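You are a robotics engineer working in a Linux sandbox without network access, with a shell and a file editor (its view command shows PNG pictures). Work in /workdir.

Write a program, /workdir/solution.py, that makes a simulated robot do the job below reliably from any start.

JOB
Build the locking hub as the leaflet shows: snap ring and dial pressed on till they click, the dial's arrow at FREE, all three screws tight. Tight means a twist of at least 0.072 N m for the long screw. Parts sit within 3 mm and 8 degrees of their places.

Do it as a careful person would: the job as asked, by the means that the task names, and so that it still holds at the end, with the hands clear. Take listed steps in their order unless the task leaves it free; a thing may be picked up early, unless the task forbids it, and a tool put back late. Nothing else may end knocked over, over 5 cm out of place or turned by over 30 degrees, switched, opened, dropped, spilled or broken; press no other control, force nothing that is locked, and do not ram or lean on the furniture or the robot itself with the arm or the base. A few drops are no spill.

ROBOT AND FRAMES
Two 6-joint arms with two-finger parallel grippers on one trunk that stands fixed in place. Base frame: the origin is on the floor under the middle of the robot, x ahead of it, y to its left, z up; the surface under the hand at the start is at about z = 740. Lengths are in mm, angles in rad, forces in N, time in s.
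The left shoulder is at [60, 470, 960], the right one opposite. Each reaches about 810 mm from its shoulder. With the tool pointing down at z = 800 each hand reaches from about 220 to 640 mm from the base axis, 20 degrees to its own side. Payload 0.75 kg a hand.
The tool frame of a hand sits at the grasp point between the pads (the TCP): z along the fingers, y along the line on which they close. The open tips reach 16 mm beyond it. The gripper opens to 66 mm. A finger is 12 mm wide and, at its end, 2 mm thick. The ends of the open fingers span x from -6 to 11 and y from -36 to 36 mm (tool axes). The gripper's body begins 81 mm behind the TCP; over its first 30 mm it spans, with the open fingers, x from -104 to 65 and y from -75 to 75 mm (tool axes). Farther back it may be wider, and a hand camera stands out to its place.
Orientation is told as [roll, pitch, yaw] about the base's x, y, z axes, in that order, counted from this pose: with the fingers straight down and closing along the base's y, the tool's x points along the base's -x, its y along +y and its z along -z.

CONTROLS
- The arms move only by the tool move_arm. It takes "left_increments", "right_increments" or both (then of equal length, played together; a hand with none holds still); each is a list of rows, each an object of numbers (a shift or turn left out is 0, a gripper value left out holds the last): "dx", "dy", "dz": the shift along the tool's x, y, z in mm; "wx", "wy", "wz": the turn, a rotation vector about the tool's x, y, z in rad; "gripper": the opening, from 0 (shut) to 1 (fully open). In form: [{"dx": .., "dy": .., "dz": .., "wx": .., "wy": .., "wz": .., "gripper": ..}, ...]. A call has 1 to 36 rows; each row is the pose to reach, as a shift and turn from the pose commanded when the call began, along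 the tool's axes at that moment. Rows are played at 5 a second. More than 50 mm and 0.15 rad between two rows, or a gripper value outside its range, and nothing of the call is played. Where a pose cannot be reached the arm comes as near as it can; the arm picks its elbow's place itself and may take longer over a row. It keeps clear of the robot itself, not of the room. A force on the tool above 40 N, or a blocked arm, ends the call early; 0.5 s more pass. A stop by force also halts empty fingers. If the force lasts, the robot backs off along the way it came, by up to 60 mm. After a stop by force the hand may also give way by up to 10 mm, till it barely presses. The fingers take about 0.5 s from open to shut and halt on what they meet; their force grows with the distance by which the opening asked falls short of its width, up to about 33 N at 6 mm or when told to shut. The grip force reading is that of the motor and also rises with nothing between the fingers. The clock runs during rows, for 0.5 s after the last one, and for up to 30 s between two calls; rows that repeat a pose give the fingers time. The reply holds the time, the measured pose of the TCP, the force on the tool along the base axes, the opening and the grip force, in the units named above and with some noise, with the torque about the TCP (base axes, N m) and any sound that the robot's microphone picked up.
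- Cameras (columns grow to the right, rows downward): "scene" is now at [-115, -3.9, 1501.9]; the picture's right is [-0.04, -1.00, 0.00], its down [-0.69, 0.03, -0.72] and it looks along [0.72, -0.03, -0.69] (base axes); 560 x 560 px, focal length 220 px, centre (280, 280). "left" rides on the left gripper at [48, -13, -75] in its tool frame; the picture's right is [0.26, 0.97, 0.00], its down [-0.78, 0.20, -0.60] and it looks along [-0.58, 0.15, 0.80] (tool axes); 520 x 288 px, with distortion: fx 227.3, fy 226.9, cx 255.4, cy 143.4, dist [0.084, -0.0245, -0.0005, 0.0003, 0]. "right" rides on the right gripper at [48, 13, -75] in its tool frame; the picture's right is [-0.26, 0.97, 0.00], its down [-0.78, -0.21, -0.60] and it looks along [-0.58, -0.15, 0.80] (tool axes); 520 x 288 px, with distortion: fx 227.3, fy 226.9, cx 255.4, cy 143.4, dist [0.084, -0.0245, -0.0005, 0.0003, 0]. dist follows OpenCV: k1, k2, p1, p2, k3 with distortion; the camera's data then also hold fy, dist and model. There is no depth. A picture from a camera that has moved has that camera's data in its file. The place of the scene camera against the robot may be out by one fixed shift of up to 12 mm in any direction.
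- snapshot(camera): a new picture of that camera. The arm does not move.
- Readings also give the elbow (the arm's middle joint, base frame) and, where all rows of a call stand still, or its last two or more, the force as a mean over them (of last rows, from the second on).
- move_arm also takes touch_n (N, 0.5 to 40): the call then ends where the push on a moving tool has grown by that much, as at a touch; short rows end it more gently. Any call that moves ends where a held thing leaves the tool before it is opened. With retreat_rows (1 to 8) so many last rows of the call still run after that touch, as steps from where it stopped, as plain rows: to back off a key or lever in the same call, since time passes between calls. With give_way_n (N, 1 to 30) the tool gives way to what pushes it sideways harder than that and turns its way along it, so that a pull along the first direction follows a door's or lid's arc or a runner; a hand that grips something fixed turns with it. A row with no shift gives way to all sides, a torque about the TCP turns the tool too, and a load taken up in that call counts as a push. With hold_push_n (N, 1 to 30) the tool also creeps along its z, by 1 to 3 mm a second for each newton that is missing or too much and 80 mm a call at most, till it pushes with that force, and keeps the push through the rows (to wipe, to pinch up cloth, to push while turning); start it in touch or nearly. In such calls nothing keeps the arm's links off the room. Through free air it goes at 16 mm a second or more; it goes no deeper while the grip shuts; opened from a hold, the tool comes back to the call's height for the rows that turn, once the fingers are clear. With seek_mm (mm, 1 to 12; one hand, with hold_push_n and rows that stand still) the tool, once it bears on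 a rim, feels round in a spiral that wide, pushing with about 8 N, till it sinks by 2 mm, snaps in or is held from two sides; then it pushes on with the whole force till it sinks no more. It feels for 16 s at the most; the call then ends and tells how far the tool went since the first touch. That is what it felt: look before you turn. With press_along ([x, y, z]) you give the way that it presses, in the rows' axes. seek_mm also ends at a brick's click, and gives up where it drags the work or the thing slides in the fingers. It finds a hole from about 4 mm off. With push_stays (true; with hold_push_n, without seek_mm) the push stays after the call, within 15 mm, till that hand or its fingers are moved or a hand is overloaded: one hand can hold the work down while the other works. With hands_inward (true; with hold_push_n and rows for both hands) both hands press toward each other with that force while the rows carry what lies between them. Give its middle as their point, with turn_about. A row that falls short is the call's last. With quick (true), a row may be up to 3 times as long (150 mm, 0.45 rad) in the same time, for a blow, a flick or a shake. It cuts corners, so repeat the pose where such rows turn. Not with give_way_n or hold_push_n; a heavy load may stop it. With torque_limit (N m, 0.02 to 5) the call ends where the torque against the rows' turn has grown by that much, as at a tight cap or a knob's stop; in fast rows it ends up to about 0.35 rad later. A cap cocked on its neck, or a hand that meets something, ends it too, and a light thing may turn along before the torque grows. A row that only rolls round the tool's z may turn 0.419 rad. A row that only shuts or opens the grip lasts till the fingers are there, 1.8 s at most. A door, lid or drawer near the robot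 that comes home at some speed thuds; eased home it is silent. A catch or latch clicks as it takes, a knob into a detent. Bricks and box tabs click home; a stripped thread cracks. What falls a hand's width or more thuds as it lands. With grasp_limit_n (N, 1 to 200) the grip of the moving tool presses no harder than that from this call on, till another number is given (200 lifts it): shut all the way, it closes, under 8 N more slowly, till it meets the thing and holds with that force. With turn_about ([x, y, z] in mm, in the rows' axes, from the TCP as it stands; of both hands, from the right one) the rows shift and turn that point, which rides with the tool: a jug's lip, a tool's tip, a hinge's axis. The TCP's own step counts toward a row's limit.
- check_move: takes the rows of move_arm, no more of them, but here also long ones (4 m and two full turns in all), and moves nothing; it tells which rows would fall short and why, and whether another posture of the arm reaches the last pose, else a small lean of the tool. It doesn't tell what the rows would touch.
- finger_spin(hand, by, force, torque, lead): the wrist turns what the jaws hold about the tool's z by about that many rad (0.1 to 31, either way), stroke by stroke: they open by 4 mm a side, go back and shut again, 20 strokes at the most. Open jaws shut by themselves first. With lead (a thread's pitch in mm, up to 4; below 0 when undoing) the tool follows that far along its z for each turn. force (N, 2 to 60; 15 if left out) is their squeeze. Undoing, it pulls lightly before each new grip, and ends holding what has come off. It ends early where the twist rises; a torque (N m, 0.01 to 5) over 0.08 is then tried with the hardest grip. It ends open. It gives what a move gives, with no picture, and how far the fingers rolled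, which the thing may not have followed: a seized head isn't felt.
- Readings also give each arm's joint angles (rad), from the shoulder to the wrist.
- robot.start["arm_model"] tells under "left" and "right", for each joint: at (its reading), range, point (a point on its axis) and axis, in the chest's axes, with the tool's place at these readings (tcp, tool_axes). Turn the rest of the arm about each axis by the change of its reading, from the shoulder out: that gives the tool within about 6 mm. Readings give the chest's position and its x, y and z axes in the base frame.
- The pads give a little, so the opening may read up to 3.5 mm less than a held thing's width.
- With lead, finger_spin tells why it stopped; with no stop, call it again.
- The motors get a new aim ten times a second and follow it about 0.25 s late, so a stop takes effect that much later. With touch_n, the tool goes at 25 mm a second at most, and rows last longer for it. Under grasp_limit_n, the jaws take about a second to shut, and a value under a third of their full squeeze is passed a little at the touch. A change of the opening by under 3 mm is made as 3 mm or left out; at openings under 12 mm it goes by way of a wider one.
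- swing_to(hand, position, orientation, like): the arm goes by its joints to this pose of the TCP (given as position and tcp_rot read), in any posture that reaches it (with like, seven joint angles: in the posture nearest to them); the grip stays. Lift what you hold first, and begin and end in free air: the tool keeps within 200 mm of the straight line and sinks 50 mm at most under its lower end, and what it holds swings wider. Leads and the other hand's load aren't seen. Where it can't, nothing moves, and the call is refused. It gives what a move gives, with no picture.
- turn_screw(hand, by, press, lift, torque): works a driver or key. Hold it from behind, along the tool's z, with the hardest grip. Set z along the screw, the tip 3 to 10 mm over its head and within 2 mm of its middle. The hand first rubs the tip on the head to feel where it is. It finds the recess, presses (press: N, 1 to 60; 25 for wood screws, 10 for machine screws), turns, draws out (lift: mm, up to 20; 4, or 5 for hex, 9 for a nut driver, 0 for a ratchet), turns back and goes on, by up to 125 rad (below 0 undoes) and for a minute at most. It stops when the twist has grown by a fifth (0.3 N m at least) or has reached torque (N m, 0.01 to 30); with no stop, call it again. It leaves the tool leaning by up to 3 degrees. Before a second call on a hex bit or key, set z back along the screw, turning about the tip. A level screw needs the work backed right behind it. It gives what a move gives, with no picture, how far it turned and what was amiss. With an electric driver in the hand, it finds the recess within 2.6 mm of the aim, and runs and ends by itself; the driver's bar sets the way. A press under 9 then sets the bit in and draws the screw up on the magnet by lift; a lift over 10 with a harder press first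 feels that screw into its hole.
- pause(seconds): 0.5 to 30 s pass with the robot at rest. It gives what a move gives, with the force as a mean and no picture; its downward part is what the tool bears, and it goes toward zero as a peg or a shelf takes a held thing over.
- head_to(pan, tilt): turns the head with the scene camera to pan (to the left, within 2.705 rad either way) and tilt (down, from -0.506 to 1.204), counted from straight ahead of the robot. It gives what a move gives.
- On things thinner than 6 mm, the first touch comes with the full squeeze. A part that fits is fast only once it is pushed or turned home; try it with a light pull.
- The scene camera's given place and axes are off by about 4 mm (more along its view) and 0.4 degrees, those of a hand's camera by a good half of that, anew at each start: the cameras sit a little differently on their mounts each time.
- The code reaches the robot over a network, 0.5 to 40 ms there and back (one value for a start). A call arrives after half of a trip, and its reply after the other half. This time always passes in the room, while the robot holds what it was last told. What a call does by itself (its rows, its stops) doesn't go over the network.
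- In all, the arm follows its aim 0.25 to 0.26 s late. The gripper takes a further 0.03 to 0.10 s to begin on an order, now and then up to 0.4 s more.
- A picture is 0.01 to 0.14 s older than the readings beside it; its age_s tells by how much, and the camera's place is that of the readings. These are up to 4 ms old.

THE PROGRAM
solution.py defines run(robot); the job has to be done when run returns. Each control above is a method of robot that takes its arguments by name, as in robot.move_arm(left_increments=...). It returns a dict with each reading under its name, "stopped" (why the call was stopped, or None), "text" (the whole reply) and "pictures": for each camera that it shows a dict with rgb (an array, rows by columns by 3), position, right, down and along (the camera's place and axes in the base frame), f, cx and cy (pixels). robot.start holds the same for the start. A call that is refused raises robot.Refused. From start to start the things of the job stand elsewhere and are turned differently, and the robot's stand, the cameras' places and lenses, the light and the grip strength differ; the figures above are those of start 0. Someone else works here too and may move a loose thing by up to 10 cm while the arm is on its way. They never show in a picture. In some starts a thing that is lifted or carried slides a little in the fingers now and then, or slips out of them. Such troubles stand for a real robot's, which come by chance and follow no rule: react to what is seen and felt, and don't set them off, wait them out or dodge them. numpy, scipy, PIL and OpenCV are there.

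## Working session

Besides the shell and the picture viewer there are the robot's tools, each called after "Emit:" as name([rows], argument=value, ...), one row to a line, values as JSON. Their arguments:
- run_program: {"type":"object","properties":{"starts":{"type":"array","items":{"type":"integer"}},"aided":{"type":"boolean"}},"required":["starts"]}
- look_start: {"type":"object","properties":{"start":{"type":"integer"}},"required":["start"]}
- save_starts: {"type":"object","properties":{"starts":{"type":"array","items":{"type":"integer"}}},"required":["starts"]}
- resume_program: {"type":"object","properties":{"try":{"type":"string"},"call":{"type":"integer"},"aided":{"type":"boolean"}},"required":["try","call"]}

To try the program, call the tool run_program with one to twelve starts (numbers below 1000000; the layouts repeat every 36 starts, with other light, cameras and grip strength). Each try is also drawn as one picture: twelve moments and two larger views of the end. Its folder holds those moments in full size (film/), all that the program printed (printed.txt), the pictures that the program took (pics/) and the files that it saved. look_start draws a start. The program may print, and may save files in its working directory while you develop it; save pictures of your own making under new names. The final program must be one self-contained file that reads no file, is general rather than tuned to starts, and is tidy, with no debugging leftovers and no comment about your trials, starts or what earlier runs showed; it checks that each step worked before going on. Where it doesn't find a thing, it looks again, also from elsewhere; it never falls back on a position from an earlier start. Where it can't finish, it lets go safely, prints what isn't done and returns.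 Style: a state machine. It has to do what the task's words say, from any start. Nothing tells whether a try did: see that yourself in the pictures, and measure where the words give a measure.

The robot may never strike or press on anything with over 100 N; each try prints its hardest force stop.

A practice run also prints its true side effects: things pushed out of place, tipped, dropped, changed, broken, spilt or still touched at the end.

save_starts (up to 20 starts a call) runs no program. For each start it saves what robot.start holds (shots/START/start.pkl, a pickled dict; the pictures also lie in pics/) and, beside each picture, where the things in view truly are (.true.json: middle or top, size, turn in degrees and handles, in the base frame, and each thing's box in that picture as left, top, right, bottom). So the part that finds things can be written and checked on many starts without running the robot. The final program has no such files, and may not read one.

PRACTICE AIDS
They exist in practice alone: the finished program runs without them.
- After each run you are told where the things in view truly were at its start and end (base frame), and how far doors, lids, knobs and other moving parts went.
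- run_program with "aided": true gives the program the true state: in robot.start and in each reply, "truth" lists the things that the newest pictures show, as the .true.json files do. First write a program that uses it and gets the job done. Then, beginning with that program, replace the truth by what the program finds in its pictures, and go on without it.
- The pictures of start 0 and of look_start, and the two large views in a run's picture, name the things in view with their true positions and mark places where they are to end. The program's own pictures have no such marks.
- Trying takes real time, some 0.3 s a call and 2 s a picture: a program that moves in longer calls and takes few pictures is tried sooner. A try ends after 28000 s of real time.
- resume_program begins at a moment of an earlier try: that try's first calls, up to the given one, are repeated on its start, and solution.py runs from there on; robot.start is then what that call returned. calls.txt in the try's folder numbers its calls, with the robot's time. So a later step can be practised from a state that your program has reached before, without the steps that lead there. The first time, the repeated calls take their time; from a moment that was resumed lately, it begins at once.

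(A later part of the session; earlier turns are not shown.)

```bash
cd /workdir; awk '/^== c13ttt/{f=1} f' runs/061_start155/dbg.txt | grep -v "calibrated\|  hub \|approach\|fall short\|step pull\|push \|poke \| expected" | sed 's/cams.*TRUE/TRUE/; s/hub \[.*\] w/w/' | cut -c1-150 | head -100
```

```text
== c13ttt call 1191 t 1995 real 5224
  odds [] pivot 0.09
  hand pics [255] part [0.73] w 30.8 slid [ 0.4  0.   1.4 -0.5 -2.1 -1.5]
   stowed TRUE 627 -193 z745..844 yaw -2 tilt 83
PLAN hub dial right worth 1.59 at [549. -73. 740.] tilt 0.01 lean 0.60 heading 15 turn 0 None False t 2018
  first pic 257 score 0.84 [-0.5 -3.2  1.2  0.4 -0.2 -2.3] TRUE 551 -72 z740..765 yaw -35 tilt 0
  second pic 258 score [0.85 0.7 ] [ 0.1  0.1 -0.2  0.   0.   1. ] [547.25 -74.87 741.27]
  miss [0.93 0.12 0.14]
  width 50.4 force 30.9
  hand pics [259] part [0.67] w 50.4 slid [-0.2 -0.3  1.8  1.2 -1.7 -1.2]
== h13 call 1223 t 2033 real 5289
  hand pics [261, 262] part [0.7  0.61] w 50.4 slid [-1.  -1.9  0.7 -2.8  0.7  0.1]
    off [-0.2 -3.7 71.1 -3.   0.7 -0.1] TRUE 495 84 z837..865 yaw 2 tilt 2
    stroke [ 2.25 -0.14  3.14]
  hand pics [263, 264] part [0.71 0.42] w 50.4 slid [-0.3 -0.3  0.2 -0.2 -0.1 -0. ]
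    off [ 0.5  0.1 64.5 -0.3  0.   0. ] TRUE 495 87 z831..858 yaw 2 tilt 2
    stroke [ 1.54 -1.7   2.04]
  hand pics [265, 266] part [0.75 0.33] w 50.4 slid [-0.1 -0.1  0.1 -3.   1.5  0.9]
    off [ 1.2 -2.6 58.9 -3.3  1.2  1.1] TRUE 496 85 z824..853 yaw 4 tilt 3
    stroke [ 1.38 -1.44  1.62]
  hand pics [267, 268] part [0.75 0.41] w 50.1 slid [-0.1 -0.6  0.5 -2.6  1.2  0.7]
    off [ 1.1 -2.8 58.7 -2.8  0.9  1.1] TRUE 496 85 z824..853 yaw 4 tilt 4
    stroke [ 2.85 -0.16  3.57]
  hand pics [269, 270] part [0.73 0.49] w 50.1 slid [-0.1 -0.3  0.  -0.3  0.4 -0. ]
    off [ 1.2  1.2 64.5 -0.  -0.   0.1] TRUE 496 89 z830..858 yaw 3 tilt 2
    stroke [ 0.35 -2.76 -1.97]
  hand pics [271, 272] part [0.73 0.53] w 50.1 slid [ 0.2  0.2  0.  -0.2 -0.4  0.1]
    off [ 1.5 -2.6 57.5 -0.2 -0.8  0.4] TRUE 496 85 z824..851 yaw 3 tilt 2
    stroke [ 3.18 -0.31  3.31]
  hand pics [273, 274] part [0.71 0.5 ] w 50.1 slid [-0.2 -0.2 -0.   0.2  0.5 -0. ]
    off [-0.5  1.4 64.6  0.7  0.2  0.3] TRUE 494 89 z830..859 yaw 3 tilt 3
    stroke [ 1.11 -1.19  2.21]
  hand pics [275, 276] part [0.66 0.46] w 50.1 slid [ 0.2  0.2  0.1 -1.   0.7  0.5]
    off [ 1.5 -2.3 58.8 -1.2  0.4  0.3] TRUE 496 85 z825..853 yaw 3 tilt 3
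TROUBLE Trouble the hub dial does not go in in insert setbacks 0 t 2103
  hand pics [277] part [0.64] w 50.1 slid [ 0.7  1.  -0.2  0.4 -0.  -0.1]
PLAN hub dial right worth 1.51 at [ 351. -217.  740.] tilt 0.00 lean 0.60 heading 80 turn 0 None False t 2131
  first pic 278 score 0.79 [ 3.5 -0.2  2.7 -0.4 -0.1  2.4] TRUE 359 -213 z740..765 yaw 23 tilt 0
  second pic 279 score [0.74 0.65] [-1.3  0.1  1.3 -0.2 -0.  -0. ] [ 353.48 -216.74  743.94]
  miss [ 0.13 -0.17  0.05]
  width 51.8 force 30.8
  hand pics [280] part [0.65] w 51.8 slid [-0.1 -0.9  1.1  0.1 -1.   0.6]
== h13 call 1313 t 2143 real 5683
  hand pics [282, 283] part [0.59 0.79] w 51.8 slid [-0.6 -0.7  0.1 -2.1  0.8 -2.4]
    off [-0.6 -2.8 70.8 -2.9  0.9 -2.5] TRUE 494 85 z837..864 yaw 0 tilt 2
    stroke [ 0.66 -1.72  1.65]
  hand pics [284, 285] part [0.66 0.63] w 51.8 slid [-0.2 -0.2  0.3 -2.4  1.3 -0.3]
    off [ 1.7 -1.  62.  -2.3  1.  -0.4] TRUE 496 87 z828..857 yaw 2 tilt 3
    stroke [ 1.21 -2.08  0.92]
  hand pics [286, 287] part [0.62 0.66] w 51.8 slid [-0.3 -0.8  0.3 -7.9  3.2 -0.1]
    off [ 1.5 -1.7 60.5 -7.8  3.1 -0.3] TRUE 497 87 z822..859 yaw 3 tilt 10
    stroke [ 0.15 -1.98 -2.62]
  hand pics [288, 289] part [0.56 0.75] w 51.8 slid [-0.1 -0.2 -0.1 -1.4  0.8  0. ]
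    off [ 1.  -3.  58.2 -0.9  0.8  0.3] TRUE 496 85 z825..852 yaw 3 tilt 2
    stroke [ 2.74 -0.3   2.67]
  hand pics [290, 291] part [0.52 0.69] w 51.8 slid [ 0.   0.3 -0.1 -0.   0.4  0.3]
    off [ 1.3  1.3 63.6  0.5  0.1  0.3] TRUE 495 88 z831..858 yaw 3 tilt 2
    stroke [1.84 0.   2.49]
  hand pics [292, 293] part [0.51 0.7 ] w 51.8 slid [-0.1 -0.1  0.   0.1  0.2 -0.2]
    off [-1.  -1.2 63.5  0.4 -0.3 -0.3] TRUE 493 86 z831..857 yaw 3 tilt 1
    stroke [2.31 0.04 2.38]
  hand pics [294, 295] part [0.54 0.69] w 51.8 slid [ 0.   0.2 -0.1  0.2  0.3  0.1]
    off [ 0.3  2.4 63.3  0.5 -0.3  0.1] TRUE 494 90 z831..857 yaw 3 tilt 1
    stroke [ 0.99 -1.07  0.42]
  hand pics [296, 297] part [0.53 0.79] w 51.8 slid [-0.5 -0.8  0.2 -3.8  2.  -0. ]
    off [ 1.3 -2.7 58.4 -3.4  2.3 -0.1] TRUE 496 85 z824..855 yaw 3 tilt 5
TROUBLE Trouble the hub dial does not go in in insert setbacks 1.5 t 2211
  hand pics [298] part [0.58] w 51.8 slid [ 1.8  2.8 -0.1  3.7 -1.5  1.9]
PLAN hub dial right worth 1.66 at [ 353. -216.  740.] tilt 0.00 lean 0.66 heading 70 turn 0 None False t 2241
  first pic 299 score 0.77 [ 2.2 -0.3  2.2  0.4 -0.3 -0.3] TRUE 360 -213 z740..765 yaw 11 tilt 0
  second pic 300 score [0.77 0.68] [-0.4 -0.7  0.  -0.4  0.3  0.4] [ 355.04 -216.26  742.25]
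  miss [ 0.86 -0.65 -0.32]
  width 51.8 force 30.7
  hand pics [301] part [0.69] w 51.8 slid [-0.4 -0.9  1.6  0.3 -0.9 -0.9]
== h13 call 1399 t 2254 real 5994
  hand pics [303, 304] part [0.67 0.71] w 51.8 slid [-0.9 -2.   0.6 -2.   0.7  0.2]
    off [ 0.2 -2.  71.5 -2.6  0.8  0.1] TRUE 494 85 z838..865 yaw 2 tilt 2
    stroke [2.15 0.59 2.81]
  hand pics [305, 306] part [0.64 0.7 ] w 51.8 slid [-0.1 -0.1  0.2 -0.1 -0.8 -0.8]
    off [ 0.3  1.  64.1  0.  -1.3 -0.9] TRUE 494 88 z831..858 yaw 2 tilt 2
    stroke [ 1.42 -2.62  0.86]
  hand pics [307, 308] part [0.65 0.83] w 51.8 slid [-0.   0.2 -0.  -1.2  0.7 -0.3]
    off [ 1.5 -2.2 57.7 -1.4  0.3 -0.3] TRUE 495 85 z825..852 yaw 3 tilt 1
    stroke [ 0.47 -2.06 -2.91]
  hand pics [309, 310] part [0.68 0.75] w 51.8 slid [ 0.  -0.7  0.1  0.4 -0.7  0.7]
    off [ 2.  -2.9 58.   0.1 -0.3  0.7] TRUE 495 84 z825..852 yaw 3 tilt 2
    stroke [2.21 0.06 2.25]
  hand pics [311, 312] part [0.68 0.76] w 51.8 slid [-0.1 -0.3  0.1 -0.4  0.   0.2]
    off [ 0.2  0.5 63.8 -0.4 -0.3  0.5] TRUE 493 88 z831..858 yaw 3 tilt 2
    stroke [2.55 0.15 2.36]
  hand pics [313, 314] part [0.68 0.74] w 51.8 slid [-0.1  0.1 -0.  -0.1  0.2 -0.2]
    off [ 0.  -0.3 63.9  0.2 -0.3 -0.5] TRUE 493 87 z831..858 yaw 2 tilt 2
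    stroke [3.09 0.48 2.57]
  hand pics [315, 316] part [0.69 0.67] w 51.8 slid [-0.1  0.9 -0.2  0.6  0.4 -1.1]
    off [-0.9  2.3 63.9  0.9 -0.  -0.8] TRUE 493 89 z831..858 yaw 3 tilt 2
    stroke [ 1.65 -1.24  0.97]
  hand pics [317, 318] part [0.57 0.63] w 51.8 slid [-0.1 -0.4  0.1 -8.   4.1  0.7]
    off [ 2.2 -1.4 60.6 -7.5  4.   0.4] TRUE 497 87 z822..860 yaw 4 tilt 10
TROUBLE Trouble the hub dial does not go in in insert setbacks 3.0 t 2337
  hand pics [319] part [0.59] w 51.8 slid [ 1.2  1.7 -0.4  0.3  0.   1.5]
```

```bash
cd /workdir; wc -l src/*.py
```

```text
   121 src/a_math.py
   114 src/b_kin.py
   247 src/c_arm.py
    84 src/d_camera.py
   295 src/d_fit.py
   158 src/e_shapes.py
   176 src/f_plan.py
   415 src/h_work.py
   286 src/i_survey.py
   693 src/k_job.py
  2589 total
```

```bash
cd /workdir; cat src/a_math.py src/b_kin.py src/c_arm.py
```

```text
from itertools import product

import cv2
import numpy as np
from scipy import ndimage
from scipy.optimize import least_squares
from scipy.spatial.distance import cdist
from scipy.spatial.transform import Rotation

UP = np.array([0.0, 0.0, 1.0])
TABLE = 740.0


# ---------------------------------------------------------------- geometry

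def rot_x(a):
    c, s = np.cos(a), np.sin(a)
    return np.array([[1.0, 0, 0], [0, c, -s], [0, s, c]])


def rot_y(a):
    c, s = np.cos(a), np.sin(a)
    return np.array([[c, 0, s], [0, 1.0, 0], [-s, 0, c]])


def rot_z(a):
    c, s = np.cos(a), np.sin(a)
    return np.array([[c, -s, 0], [s, c, 0], [0, 0, 1.0]])


def rot_exp(w):
    return cv2.Rodrigues(np.asarray(w, float))[0]


def rot_log(R):
    return Rotation.from_matrix(R).as_rotvec()


def pose(p=(0, 0, 0), R=None):
    T = np.eye(4)
    T[:3, 3] = p
    if R is not None:
        T[:3, :3] = R
    return T


def inv(T):
    return pose(-T[:3, :3].T @ T[:3, 3], T[:3, :3].T)


def apply(T, P):
    return np.asarray(P, float) @ T[:3, :3].T + T[:3, 3]


def carry(T, P):
    """Points in each of many poses."""
    return np.einsum("...ij,pj->...pi", T[..., :3, :3], P[:, :3]) + T[..., None, :3, 3]


def shifted(T, d):
    T = T.copy()
    T[..., :3, 3] += d
    return T


def twist(x):
    """The small motion given by a shift and a rotation vector."""
    return pose(x[:3], rot_exp(x[3:]))


def untwist(T):
    return np.r_[T[:3, 3], rot_log(T[:3, :3])]


def adjoint(T):
    """Carries small motions from the axes of frame T into the axes that T is given in."""
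    R = T[:3, :3]
    return np.block([[R, np.cross(T[:3, 3], R.T).T], [np.zeros((3, 3)), R]])


def wrap(a, period=2 * np.pi):
    return (a + period / 2) % period - period / 2


def unit(v):
    return v / np.maximum(np.linalg.norm(v, axis=-1, keepdims=True), 1e-9)


def norm(v):
    return float(np.linalg.norm(v))


def ranked(options):
    """The choices of (cost, choice) pairs, the cheapest first."""
    return [choice for _, choice in sorted(options, key=lambda option: option[0])]


def best_of(options):
    """Of (score, choice) pairs, the one that scores highest."""
    return max(options, key=lambda option: option[0], default=(0.0, None))


def polar(r, angle, z=0.0):
    return np.array([r * np.cos(angle), r * np.sin(angle), z])


def yaw_of(T):
    return np.arctan2(T[..., 1, 0] - T[..., 0, 1], T[..., 0, 0] + T[..., 1, 1])


def tilt_of(T):
    return np.arccos(np.clip(T[..., 2, 2], -1, 1))


def lying(T):
    return tilt_of(T) > 1.0


def first_of(flags):
    """The place of the first flag that is set, or their number."""
    return int(np.append(flags, True).argmax())


# ---------------------------------------------------------------- kinematics

TOOL_DOWN = np.diag([-1.0, 1.0, -1.0])
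UPPER_ARM = np.array([59.55, 0.0, 300.0])
FOREARM = 300.0
HAND = 199.75
FULL_STRETCH, EASY_STRETCH = 598.0, 594.0
EASY_LOW = np.array([-2.9, -1.7, 0.2, -2.6, 0.2, -2.93])
EASY_HIGH = np.array([2.9, 1.19, 2.98, 2.6, 2.08, 2.93])
WRIST_SAG = 8e-3
STIFFNESS = np.array([60.0, 280.0, 270.0, 55.0, 110.0, 6.0])


def tool_axes(heading, lean):
    """Fingers pointing down and, by `lean`, forward along `heading`; they close on a level line."""
    return rot_z(heading) @ rot_y(-lean) @ TOOL_DOWN


def heading_of(T):
    return float(np.arctan2(-T[0, 1], T[1, 1]))


class Chain:
    """The joints of one arm.

    `offsets` holds what the six readings and the shoulder's place are out by, and `trim` the small motion
    that is still to be added where the hand is at work.
    """

    def __init__(self, side):
        self.sign = 1.0 if side == "right" else -1.0
        self.shoulder = np.array([60.0, -470.0 * self.sign, 960.0])
        self.offsets, self.trim = np.zeros(9), np.eye(4)

    def nominal(self, q):
        A = rot_z(self.sign * q[0]) @ rot_y(q[1])
        elbow = self.shoulder + A @ UPPER_ARM
        A = A @ rot_y(q[2])
        wrist = elbow + FOREARM * A[:, 2]
        A = A @ rot_z(self.sign * q[3]) @ rot_y(q[4]) @ rot_z(self.sign * q[5])
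        return pose(wrist + HAND * A[:, 2], A)

    def solve(self, T):
        """The joints that give nominal poses, or the stretched arm that comes nearest to them."""
        x, y, z = np.moveaxis(T[..., :3, 3] - HAND * T[..., :3, 2] - self.shoulder, -1, 0)
        upper, bend, d = norm(UPPER_ARM), np.arctan2(UPPER_ARM[0], UPPER_ARM[2]), np.sqrt(x * x + y * y + z * z)
        lift = np.arccos(np.clip((upper ** 2 + d * d - FOREARM ** 2) / (2 * upper * d), -1, 1))
        q0, q1 = np.arctan2(y, x), np.arctan2(np.hypot(x, y), z) - lift - bend
        q2 = np.arccos(np.clip((d * d - upper ** 2 - FOREARM ** 2) / (2 * upper * FOREARM), -1, 1)) + bend
        c, s, cc, ss = np.cos(q0), np.sin(q0), np.cos(q1 + q2), np.sin(q1 + q2)
        forearm = np.array([[c * cc, s * cc, -ss], [-s, c, 0 * c], [c * ss, s * ss, cc]])
        M = np.einsum("ik...,...kj->ij...", forearm, T[..., :3, :3])
        return np.stack([self.sign * q0, q1, q2, self.sign * np.arctan2(M[1, 2], M[0, 2]),
                         np.arccos(np.clip(M[2, 2], -1, 1)), self.sign * np.arctan2(M[2, 1], -M[2, 0])], -1)

    def error(self, q):
        """True joints less read joints: the offsets, and the wrist giving under the hand's weight."""
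        A = rot_y(q[1] + q[2]) @ rot_z(self.sign * q[3])
        moment = np.cross(A @ [np.sin(q[4]), 0, np.cos(q[4])], -UP)
        sag = WRIST_SAG * np.array([0, 0, 0, self.sign * moment @ A[:, 2], moment @ A[:, 1], 0])
        return self.offsets[:6] + sag

    def true_pose(self, q):
        return self.trim @ shifted(self.nominal(q + self.error(q)), self.offsets[6:])

    def as_drawn(self, T):
        """True poses as those of an arm whose shoulder is in its place."""
        return shifted(inv(self.trim) @ T, -self.offsets[6:])

    def joints(self, T):
        """The joint readings at which the tool truly has this pose."""
        q = self.solve(self.as_drawn(T))
        return q - self.error(q - self.offsets[:6])

    def strain(self, q, point, force, torque):
        """How far the motors' aims must lead the joints to bear on a point of the tool (N and N m, base axes)."""
        T, load = self.nominal(q), np.zeros(6)
        for joint, nudge in enumerate(1e-5 * np.eye(6)):
            S = self.nominal(q + nudge)
            load[joint] = (apply(S, point) - apply(T, point)) @ force / 1000 + rot_log(S[:3, :3] @ T[:3, :3].T) @ torque
        return load / 1e-5 / STIFFNESS

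    def azimuth(self, point):
        return float(np.arctan2(point[1] - self.shoulder[1], point[0] - self.shoulder[0]))

    def stretch(self, T):
        T = self.as_drawn(T)
        return np.linalg.norm(T[..., :3, 3] - HAND * T[..., :3, 2] - self.shoulder, axis=-1)

    def slack(self, T):
        """How far poses lie within the arm's easy range, in mm; below zero they lie outside."""
        q, stretch = self.solve(self.as_drawn(T)) - self.offsets[:6], self.stretch(T)
        joints = np.minimum(q - EASY_LOW, EASY_HIGH - q).min(-1)
        return np.minimum(np.minimum(FULL_STRETCH - stretch, stretch - 190.0), 200.0 * joints)

    def raised(self, T, level):
        """A pose over T at this height at least, drawn toward the shoulder as far as the reach needs."""
        T = shifted(T, UP * max(level - T[2, 3], 0))
        inward = polar(-2.0, self.azimuth(T[:3, 3] - HAND * T[:3, 2]))
        while self.stretch(T) > FULL_STRETCH + 2.0:
            T = shifted(T, inward)
        return T

    def leant(self, T, point, give=0.0):
        """Pose T, tipped about a point of the tool as far as the reach needs, and by up to `give` to ease it."""
        centre = apply(T, point)
        R = rot_exp(polar(0.01, self.azimuth(centre) - np.pi / 2))
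        for step in range(30):
            if self.stretch(T) < (EASY_STRETCH if 0.01 * (step + 0.5) < give else FULL_STRETCH + 3.0):
                break
            T = pose(centre + R @ (T[:3, 3] - centre), R @ T[:3, :3])
        return T


# ---------------------------------------------------------------- arms

OPENING = 66.0
ROW_KEYS = ("dx", "dy", "dz", "wx", "wy", "wz")
FRICTION = np.array([0.0022, 0.014, 0.006, 0.002, 0.003, 0.003])
REVERSAL = np.array([0.0008, 0.004, 0.002, 0.0015, 0.0015, 0.0015])
STICKING = np.array([0.004, 0.018, 0.015, 0.012, 0.015])
OUT_OF_REACH = "out of reach"
PINCH = np.array([3.0, 0.0, 14.0])


class Trouble(Exception):
    """A step did not work out."""


class Arm(Chain):
    """Drives one arm to true poses.

    Each joint trails its motor's aim by a band of friction, so the aim leads in the way that the joint is
    to go. What is left of the miss after a free move goes into `command`, the pose believed commanded.
    """

    def __init__(self, robot, side):
        super().__init__(side)
        self.robot, self.side = robot, side
        self.mount, self.blank = nominal_mount(self.sign), None
        self.way = np.zeros(6)
        self.held, self.partner, self.heard = None, None, False
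        self.rest = pose([300, -400 * self.sign, 980], tool_axes(0.2 * self.sign, 0))
        self.read(robot.start)
        self.goal = self.q.copy()
        self.command = self.nominal(self.q)

    def read(self, reply):
        roll, pitch, yaw = reply[self.side + "_tcp_rot"]
        self.q = self.solve(pose(reply[self.side + "_position"], rot_z(yaw) @ rot_y(pitch) @ rot_x(roll) @ TOOL_DOWN))
        self.tool = self.true_pose(self.q)
        self.width = float(reply[self.side + "_gripper_width"])
        self.squeeze = float(reply[self.side + "_finger_force"])
        self.force = np.array(reply[self.side + "_wrist_force"], float)
        self.reply = reply
        self.heard |= any(line.startswith("heard") and ("snap" in line or "click" in line)
                          for line in reply["text"].splitlines())

    def rows(self, poses):
        """Poses as rows, whose turns run on past half a circle."""
        steps = [np.zeros(6)]
        for T in poses:
            step = untwist(inv(self.command) @ T)
            other_way = np.r_[step[:3], step[3:] - 2 * np.pi * unit(step[3:])]
            steps.append(min((step, other_way), key=lambda row: norm((row - steps[-1])[3:])))
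        return [dict(zip(ROW_KEYS, map(float, step))) for step in steps[1:]]

    def can_follow(self, path):
        """Whether the robot finds a list of joint readings in reach, and clear of itself."""
        rows = self.rows([self.nominal(q) for q in path[::-1 - len(path) // 36][::-1]])
        return "fall short" not in self.robot.check_move(**{self.side + "_increments": rows})["text"]

    def play(self, aims, opening=None, **options):
        """Plays poses as rows; tells why they were stopped, if they were."""
        poses = [self.command]
        for T in aims:
            step = untwist(inv(poses[-1]) @ T)
            n = int(np.ceil(max(norm(step[:3]) / 47.0, norm(step[3:]) / 0.14, 1e-6)))
            poses += [poses[-1] @ twist(step * k / n) for k in range(1, n)] + [T]
        for first in range(1, len(poses), 36):
            chunk = poses[first:first + 36]
            rows = self.rows(chunk)
            if opening is not None:
                rows[0]["gripper"] = float(np.clip(opening / OPENING, 0, 1))
            self.read(self.robot.move_arm(**{self.side + "_increments": rows}, **options))
            self.partner.read(self.reply)
            self.command = chunk[-1]
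            stopped = self.reply["stopped"] or "as far as the arm can" in self.reply["text"] and OUT_OF_REACH
            if stopped:
                self.goal, self.command = self.q.copy(), self.nominal(self.q)
                return stopped
        return None

    def follow(self, path, opening=None, free=True, **options):
        """Runs through a list of joint readings. `free` tells that the tool touches nothing at the end."""
        aims, last = [], self.q if free else self.goal
        for q in path:
            turning = np.where(np.sign(q - last) == self.way, True, abs(q - last) > REVERSAL)
            self.way, last = np.where(turning, np.sign(q - last), self.way), np.where(turning, q, last)
            aims.append(self.nominal(q + FRICTION * self.way))
        self.goal = path[-1]
        stopped = self.play(aims, opening, **options)
        if free and not stopped:
            here, wanted = self.nominal(self.q), self.nominal(self.goal)
            shift, turn = here[:3, 3] - wanted[:3, 3], rot_log(here[:3, :3] @ wanted[:3, :3].T)
            shift = np.clip(shift * (0.5 + 0.5 * abs(shift) / (abs(shift) + 3.0)), -8.0, 8.0)
            turn *= 0.4 + 0.5 * norm(turn) / (norm(turn) + 0.02)
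            self.command = pose(self.command[:3, 3] + shift, rot_exp(turn) @ self.command[:3, :3])
        return stopped

    def line_path(self, start, end, speed):
        """Joint readings along a straight line, `speed` mm apart at most."""
        shift, turn = end[:3, 3] - start[:3, 3], rot_log(start[:3, :3].T @ end[:3, :3])
        n = int(np.ceil(max(norm(shift), 300.0 * norm(turn)) / speed - 1e-6))
        return [self.joints(pose(start[:3, 3] + shift * k / n, start[:3, :3] @ rot_exp(turn * k / n)))
                for k in range(1, n + 1)]

    @staticmethod
    def joint_path(start, end, speed=42.0):
        """Joint readings from one posture to another, easing in and out."""
        n = int(np.ceil((abs(end - start) * [650, 650, 450, 300, 350, 300]).max() / speed)) + 2
        steps = np.cumsum(np.minimum(np.minimum(np.arange(1, n + 1), np.arange(n, 0, -1)), 3.0))
        return [start + (end - start) * s / steps[-1] for s in steps]

    def line(self, T, speed=20.0, opening=None, free=True, **options):
        path = self.line_path(self.tool if free else self.true_pose(self.goal), T, speed)
        return self.follow(path or [self.joints(T)], opening, free, **options)

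    def miss(self, T, point):
        """By how much a point that rides on the tool is off the place where pose T would put it."""
        return apply(self.tool, point) - apply(T, point)

    def lead_in(self, T, point, drop, up):
        """A move of the joints that ends at a pose, coming down with a slight turn so that none of them sticks."""
        centre, turns = apply(T, point), [rot_exp(0.03 * unit(np.array(v) - 1.0)) for v in np.ndindex(3, 3, 3)]
        starts = np.array([pose(centre + up * drop + R @ (T[:3, 3] - centre), R @ T[:3, :3]) for R in turns])
        moves = self.joints(T) - np.array([self.joints(S) for S in starts])
        slip = np.minimum(abs(moves[:, :5]) / STICKING, 1.3)
        overreach = np.maximum(self.stretch(starts) - FULL_STRETCH - 3.0, 0)
        return moves[(slip.min(1) + 0.2 * slip.mean(1) - overreach).argmax()]

    def approach(self, T, point, within, short=3.0, drop=14.0, up=UP):
        """Comes down toward a pose, again and again till a point of the tool stops close over its place.

        Gives the joint readings on this way as a function of the height over the pose.
        """
        q, move = self.joints(T), self.lead_in(T, point, drop, up)

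        def way(height):
            return q - move * height / drop

        for k in range(6):
            if self.follow([way(1.1 * drop)] * 3 + [way(height) for height in np.linspace(drop, short, 6)[1:]]):
                raise Trouble("the hand met something on its way down")
            miss = self.miss(self.true_pose(self.goal), point)
            if norm(miss[:2]) < within + 0.1 * k and abs(miss[2]) < 1.0 + 0.3 * k:
                break
        say('   approach', k, miss @ rot_z(self.azimuth(T[:3, 3])))
        return way

    def sink(self, T, point, until, most):
        """Goes down over a pose till a point of the tool is `until` over its place, or `most` N move it no farther."""
        height, push = self.miss(T, point)[2], 0.0
        while height > until and push <= most:
            if push:
                stopped = self.press(shifted(T, UP * (height - 1.0)), point, -UP * push, rows=2)
            else:
                stopped = self.line(shifted(T, UP * max(height - 6.0, until - 3.0)), 2.5, free=False)
            before, height = height, self.miss(T, point)[2]
            say('    push %.0f' % push, self.miss(T, point) @ rot_z(self.azimuth(T[:3, 3])), 'F', np.round(self.force @ rot_z(self.azimuth(T[:3, 3]))), 'w', self.width, extra(self.reply)[:80])
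            if stopped:
                break
            push = max(push - 3.0, 0.0) if before - height > (0.7 if push else 2.5) else push + 3.0
        return height

    def relax(self):
        """Takes the load off the tool where it stands."""
        self.press(self.tool, PINCH, [0, 0, 0], rows=2)

    def rise(self, by):
        if self.line(self.raised(self.tool, self.tool[2, 3] + by), 6.0):
            raise Trouble("the hand did not come up freely")

    def press(self, T, point, force, torque=(0, 0, 0), rows=1, **options):
        """Aims at a pose, and beyond it by as much as gives this load at a point of the tool and no other."""
        self.goal = self.joints(T)
        lead = FRICTION * self.way + self.strain(self.goal, point, np.array(force, float), np.array(torque, float))
        start, aim = self.solve(self.command), self.goal + lead
        return self.play([self.nominal(start + (aim - start) * k / rows) for k in range(1, rows + 1)], **options)

    def sweep(self, poses, point, force, **options):
        """Runs through poses while a point of the tool bears on something with this force."""
        aims = []
        for q in map(self.joints, poses):
            strain = self.strain(q, point, force, np.zeros(3))
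            self.way, self.goal = np.sign(np.where(abs(q - self.goal) > REVERSAL, q - self.goal, strain)), q
            aims.append(self.nominal(q + strain + FRICTION * self.way * np.where(self.way * strain < 0, 0.6, 1.0)))
        return self.play(aims, **options)

    def draw(self, T, point, shift, push):
        """Draws a point of the tool, which bears down on something, from pose T by a level shift, as gently as it goes."""
        start, way, gone, pull = apply(self.tool, point), unit(shift), 0.0, 0.5
        while gone < norm(shift) and pull < 1.5 * push:
            ahead = shifted(T, way * (gone + 1.0) + UP * (self.miss(T, point)[2] - 1.0))
            if self.sweep([ahead] * 2, point, way * pull - UP * push):
                break
            before, gone = gone, way @ (apply(self.tool, point) - start)
            pull += 0.4 * (gone - before < 0.5)
            say('    step pull %.1f gone %.1f of %.1f' % (pull, gone, norm(shift)), apply(self.tool, point) - start)

    def unwind(self):
        """If the wrist is straight, flipped or wound up, lifts the hand and swings the arm to its rest."""
        q = np.delete(self.reply[self.side + "_joint angles"], 2)
        if q[4] < 0.1 or abs(q[[3, 5]]).max() > 2.97:
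            self.swing_to(np.clip(q - [0, 0.3, 0, 0, 0, 0], -2.97, 2.97))
            self.swing_to(self.joints(self.rest))

    def swing_to(self, q):
        T = self.nominal(q)
        angles = Rotation.from_matrix(T[:3, :3] @ TOOL_DOWN).as_euler("xyz")
        self.read(self.robot.swing_to(hand=self.side, position=T[:3, 3].tolist(), orientation=angles.tolist(),
                                      like=np.insert(q, 2, 0).tolist()))
        self.goal, self.command = q, T

    def grip(self, opening, rows=3, **options):
        return self.play([self.command] * rows, opening, **options)

    def set_trim(self, trim):
        self.trim = twist(untwist(trim))
        self.tool = self.true_pose(self.q)

    def holds(self):
        """Whether the part that was taken is still between the fingers."""
        return bool(self.held) and self.squeeze > 4.0 and abs(self.width - self.held.width) < 2.0 + 0.1 * self.held.width

    def sees(self, T, P):
        """Which points the camera would see past the open fingers from pose T."""
        return self.blank.clear(self.blank.pixels(apply(inv(T @ self.mount), P)))

    def hulls(self):
        """The corners of the fingers' pieces, and of those of the hand behind them."""
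        fingers = [points for hull in FINGER_HULLS for points in on_fingers(hull, self.width)]
        return [apply(self.tool, points) for points in fingers + HAND_HULLS]

    def learn_camera(self):
        """Measures how the camera sits on the hand, by the open fingers in its picture."""
        score, mount = fit_mount(self.robot.snapshot(camera=self.side)["pictures"][self.side], self.sign, self.width)
        say('mount', self.side, round(score, 2))
        if score > 0.5:
            self.mount = mount
        self.blank = self.look()
        return score > 0.5

    def look(self, *others):
        """A picture from the hand's camera, with its own fingers and these other hands masked."""
        picture = Picture(self.robot.snapshot(camera=self.side)["pictures"][self.side], self.tool @ self.mount, self.side)
        for hull in self.hulls()[:-len(HAND_HULLS)] + [hull for other in others for hull in other.hulls()]:
            picture.cover(hull)
        return picture
```

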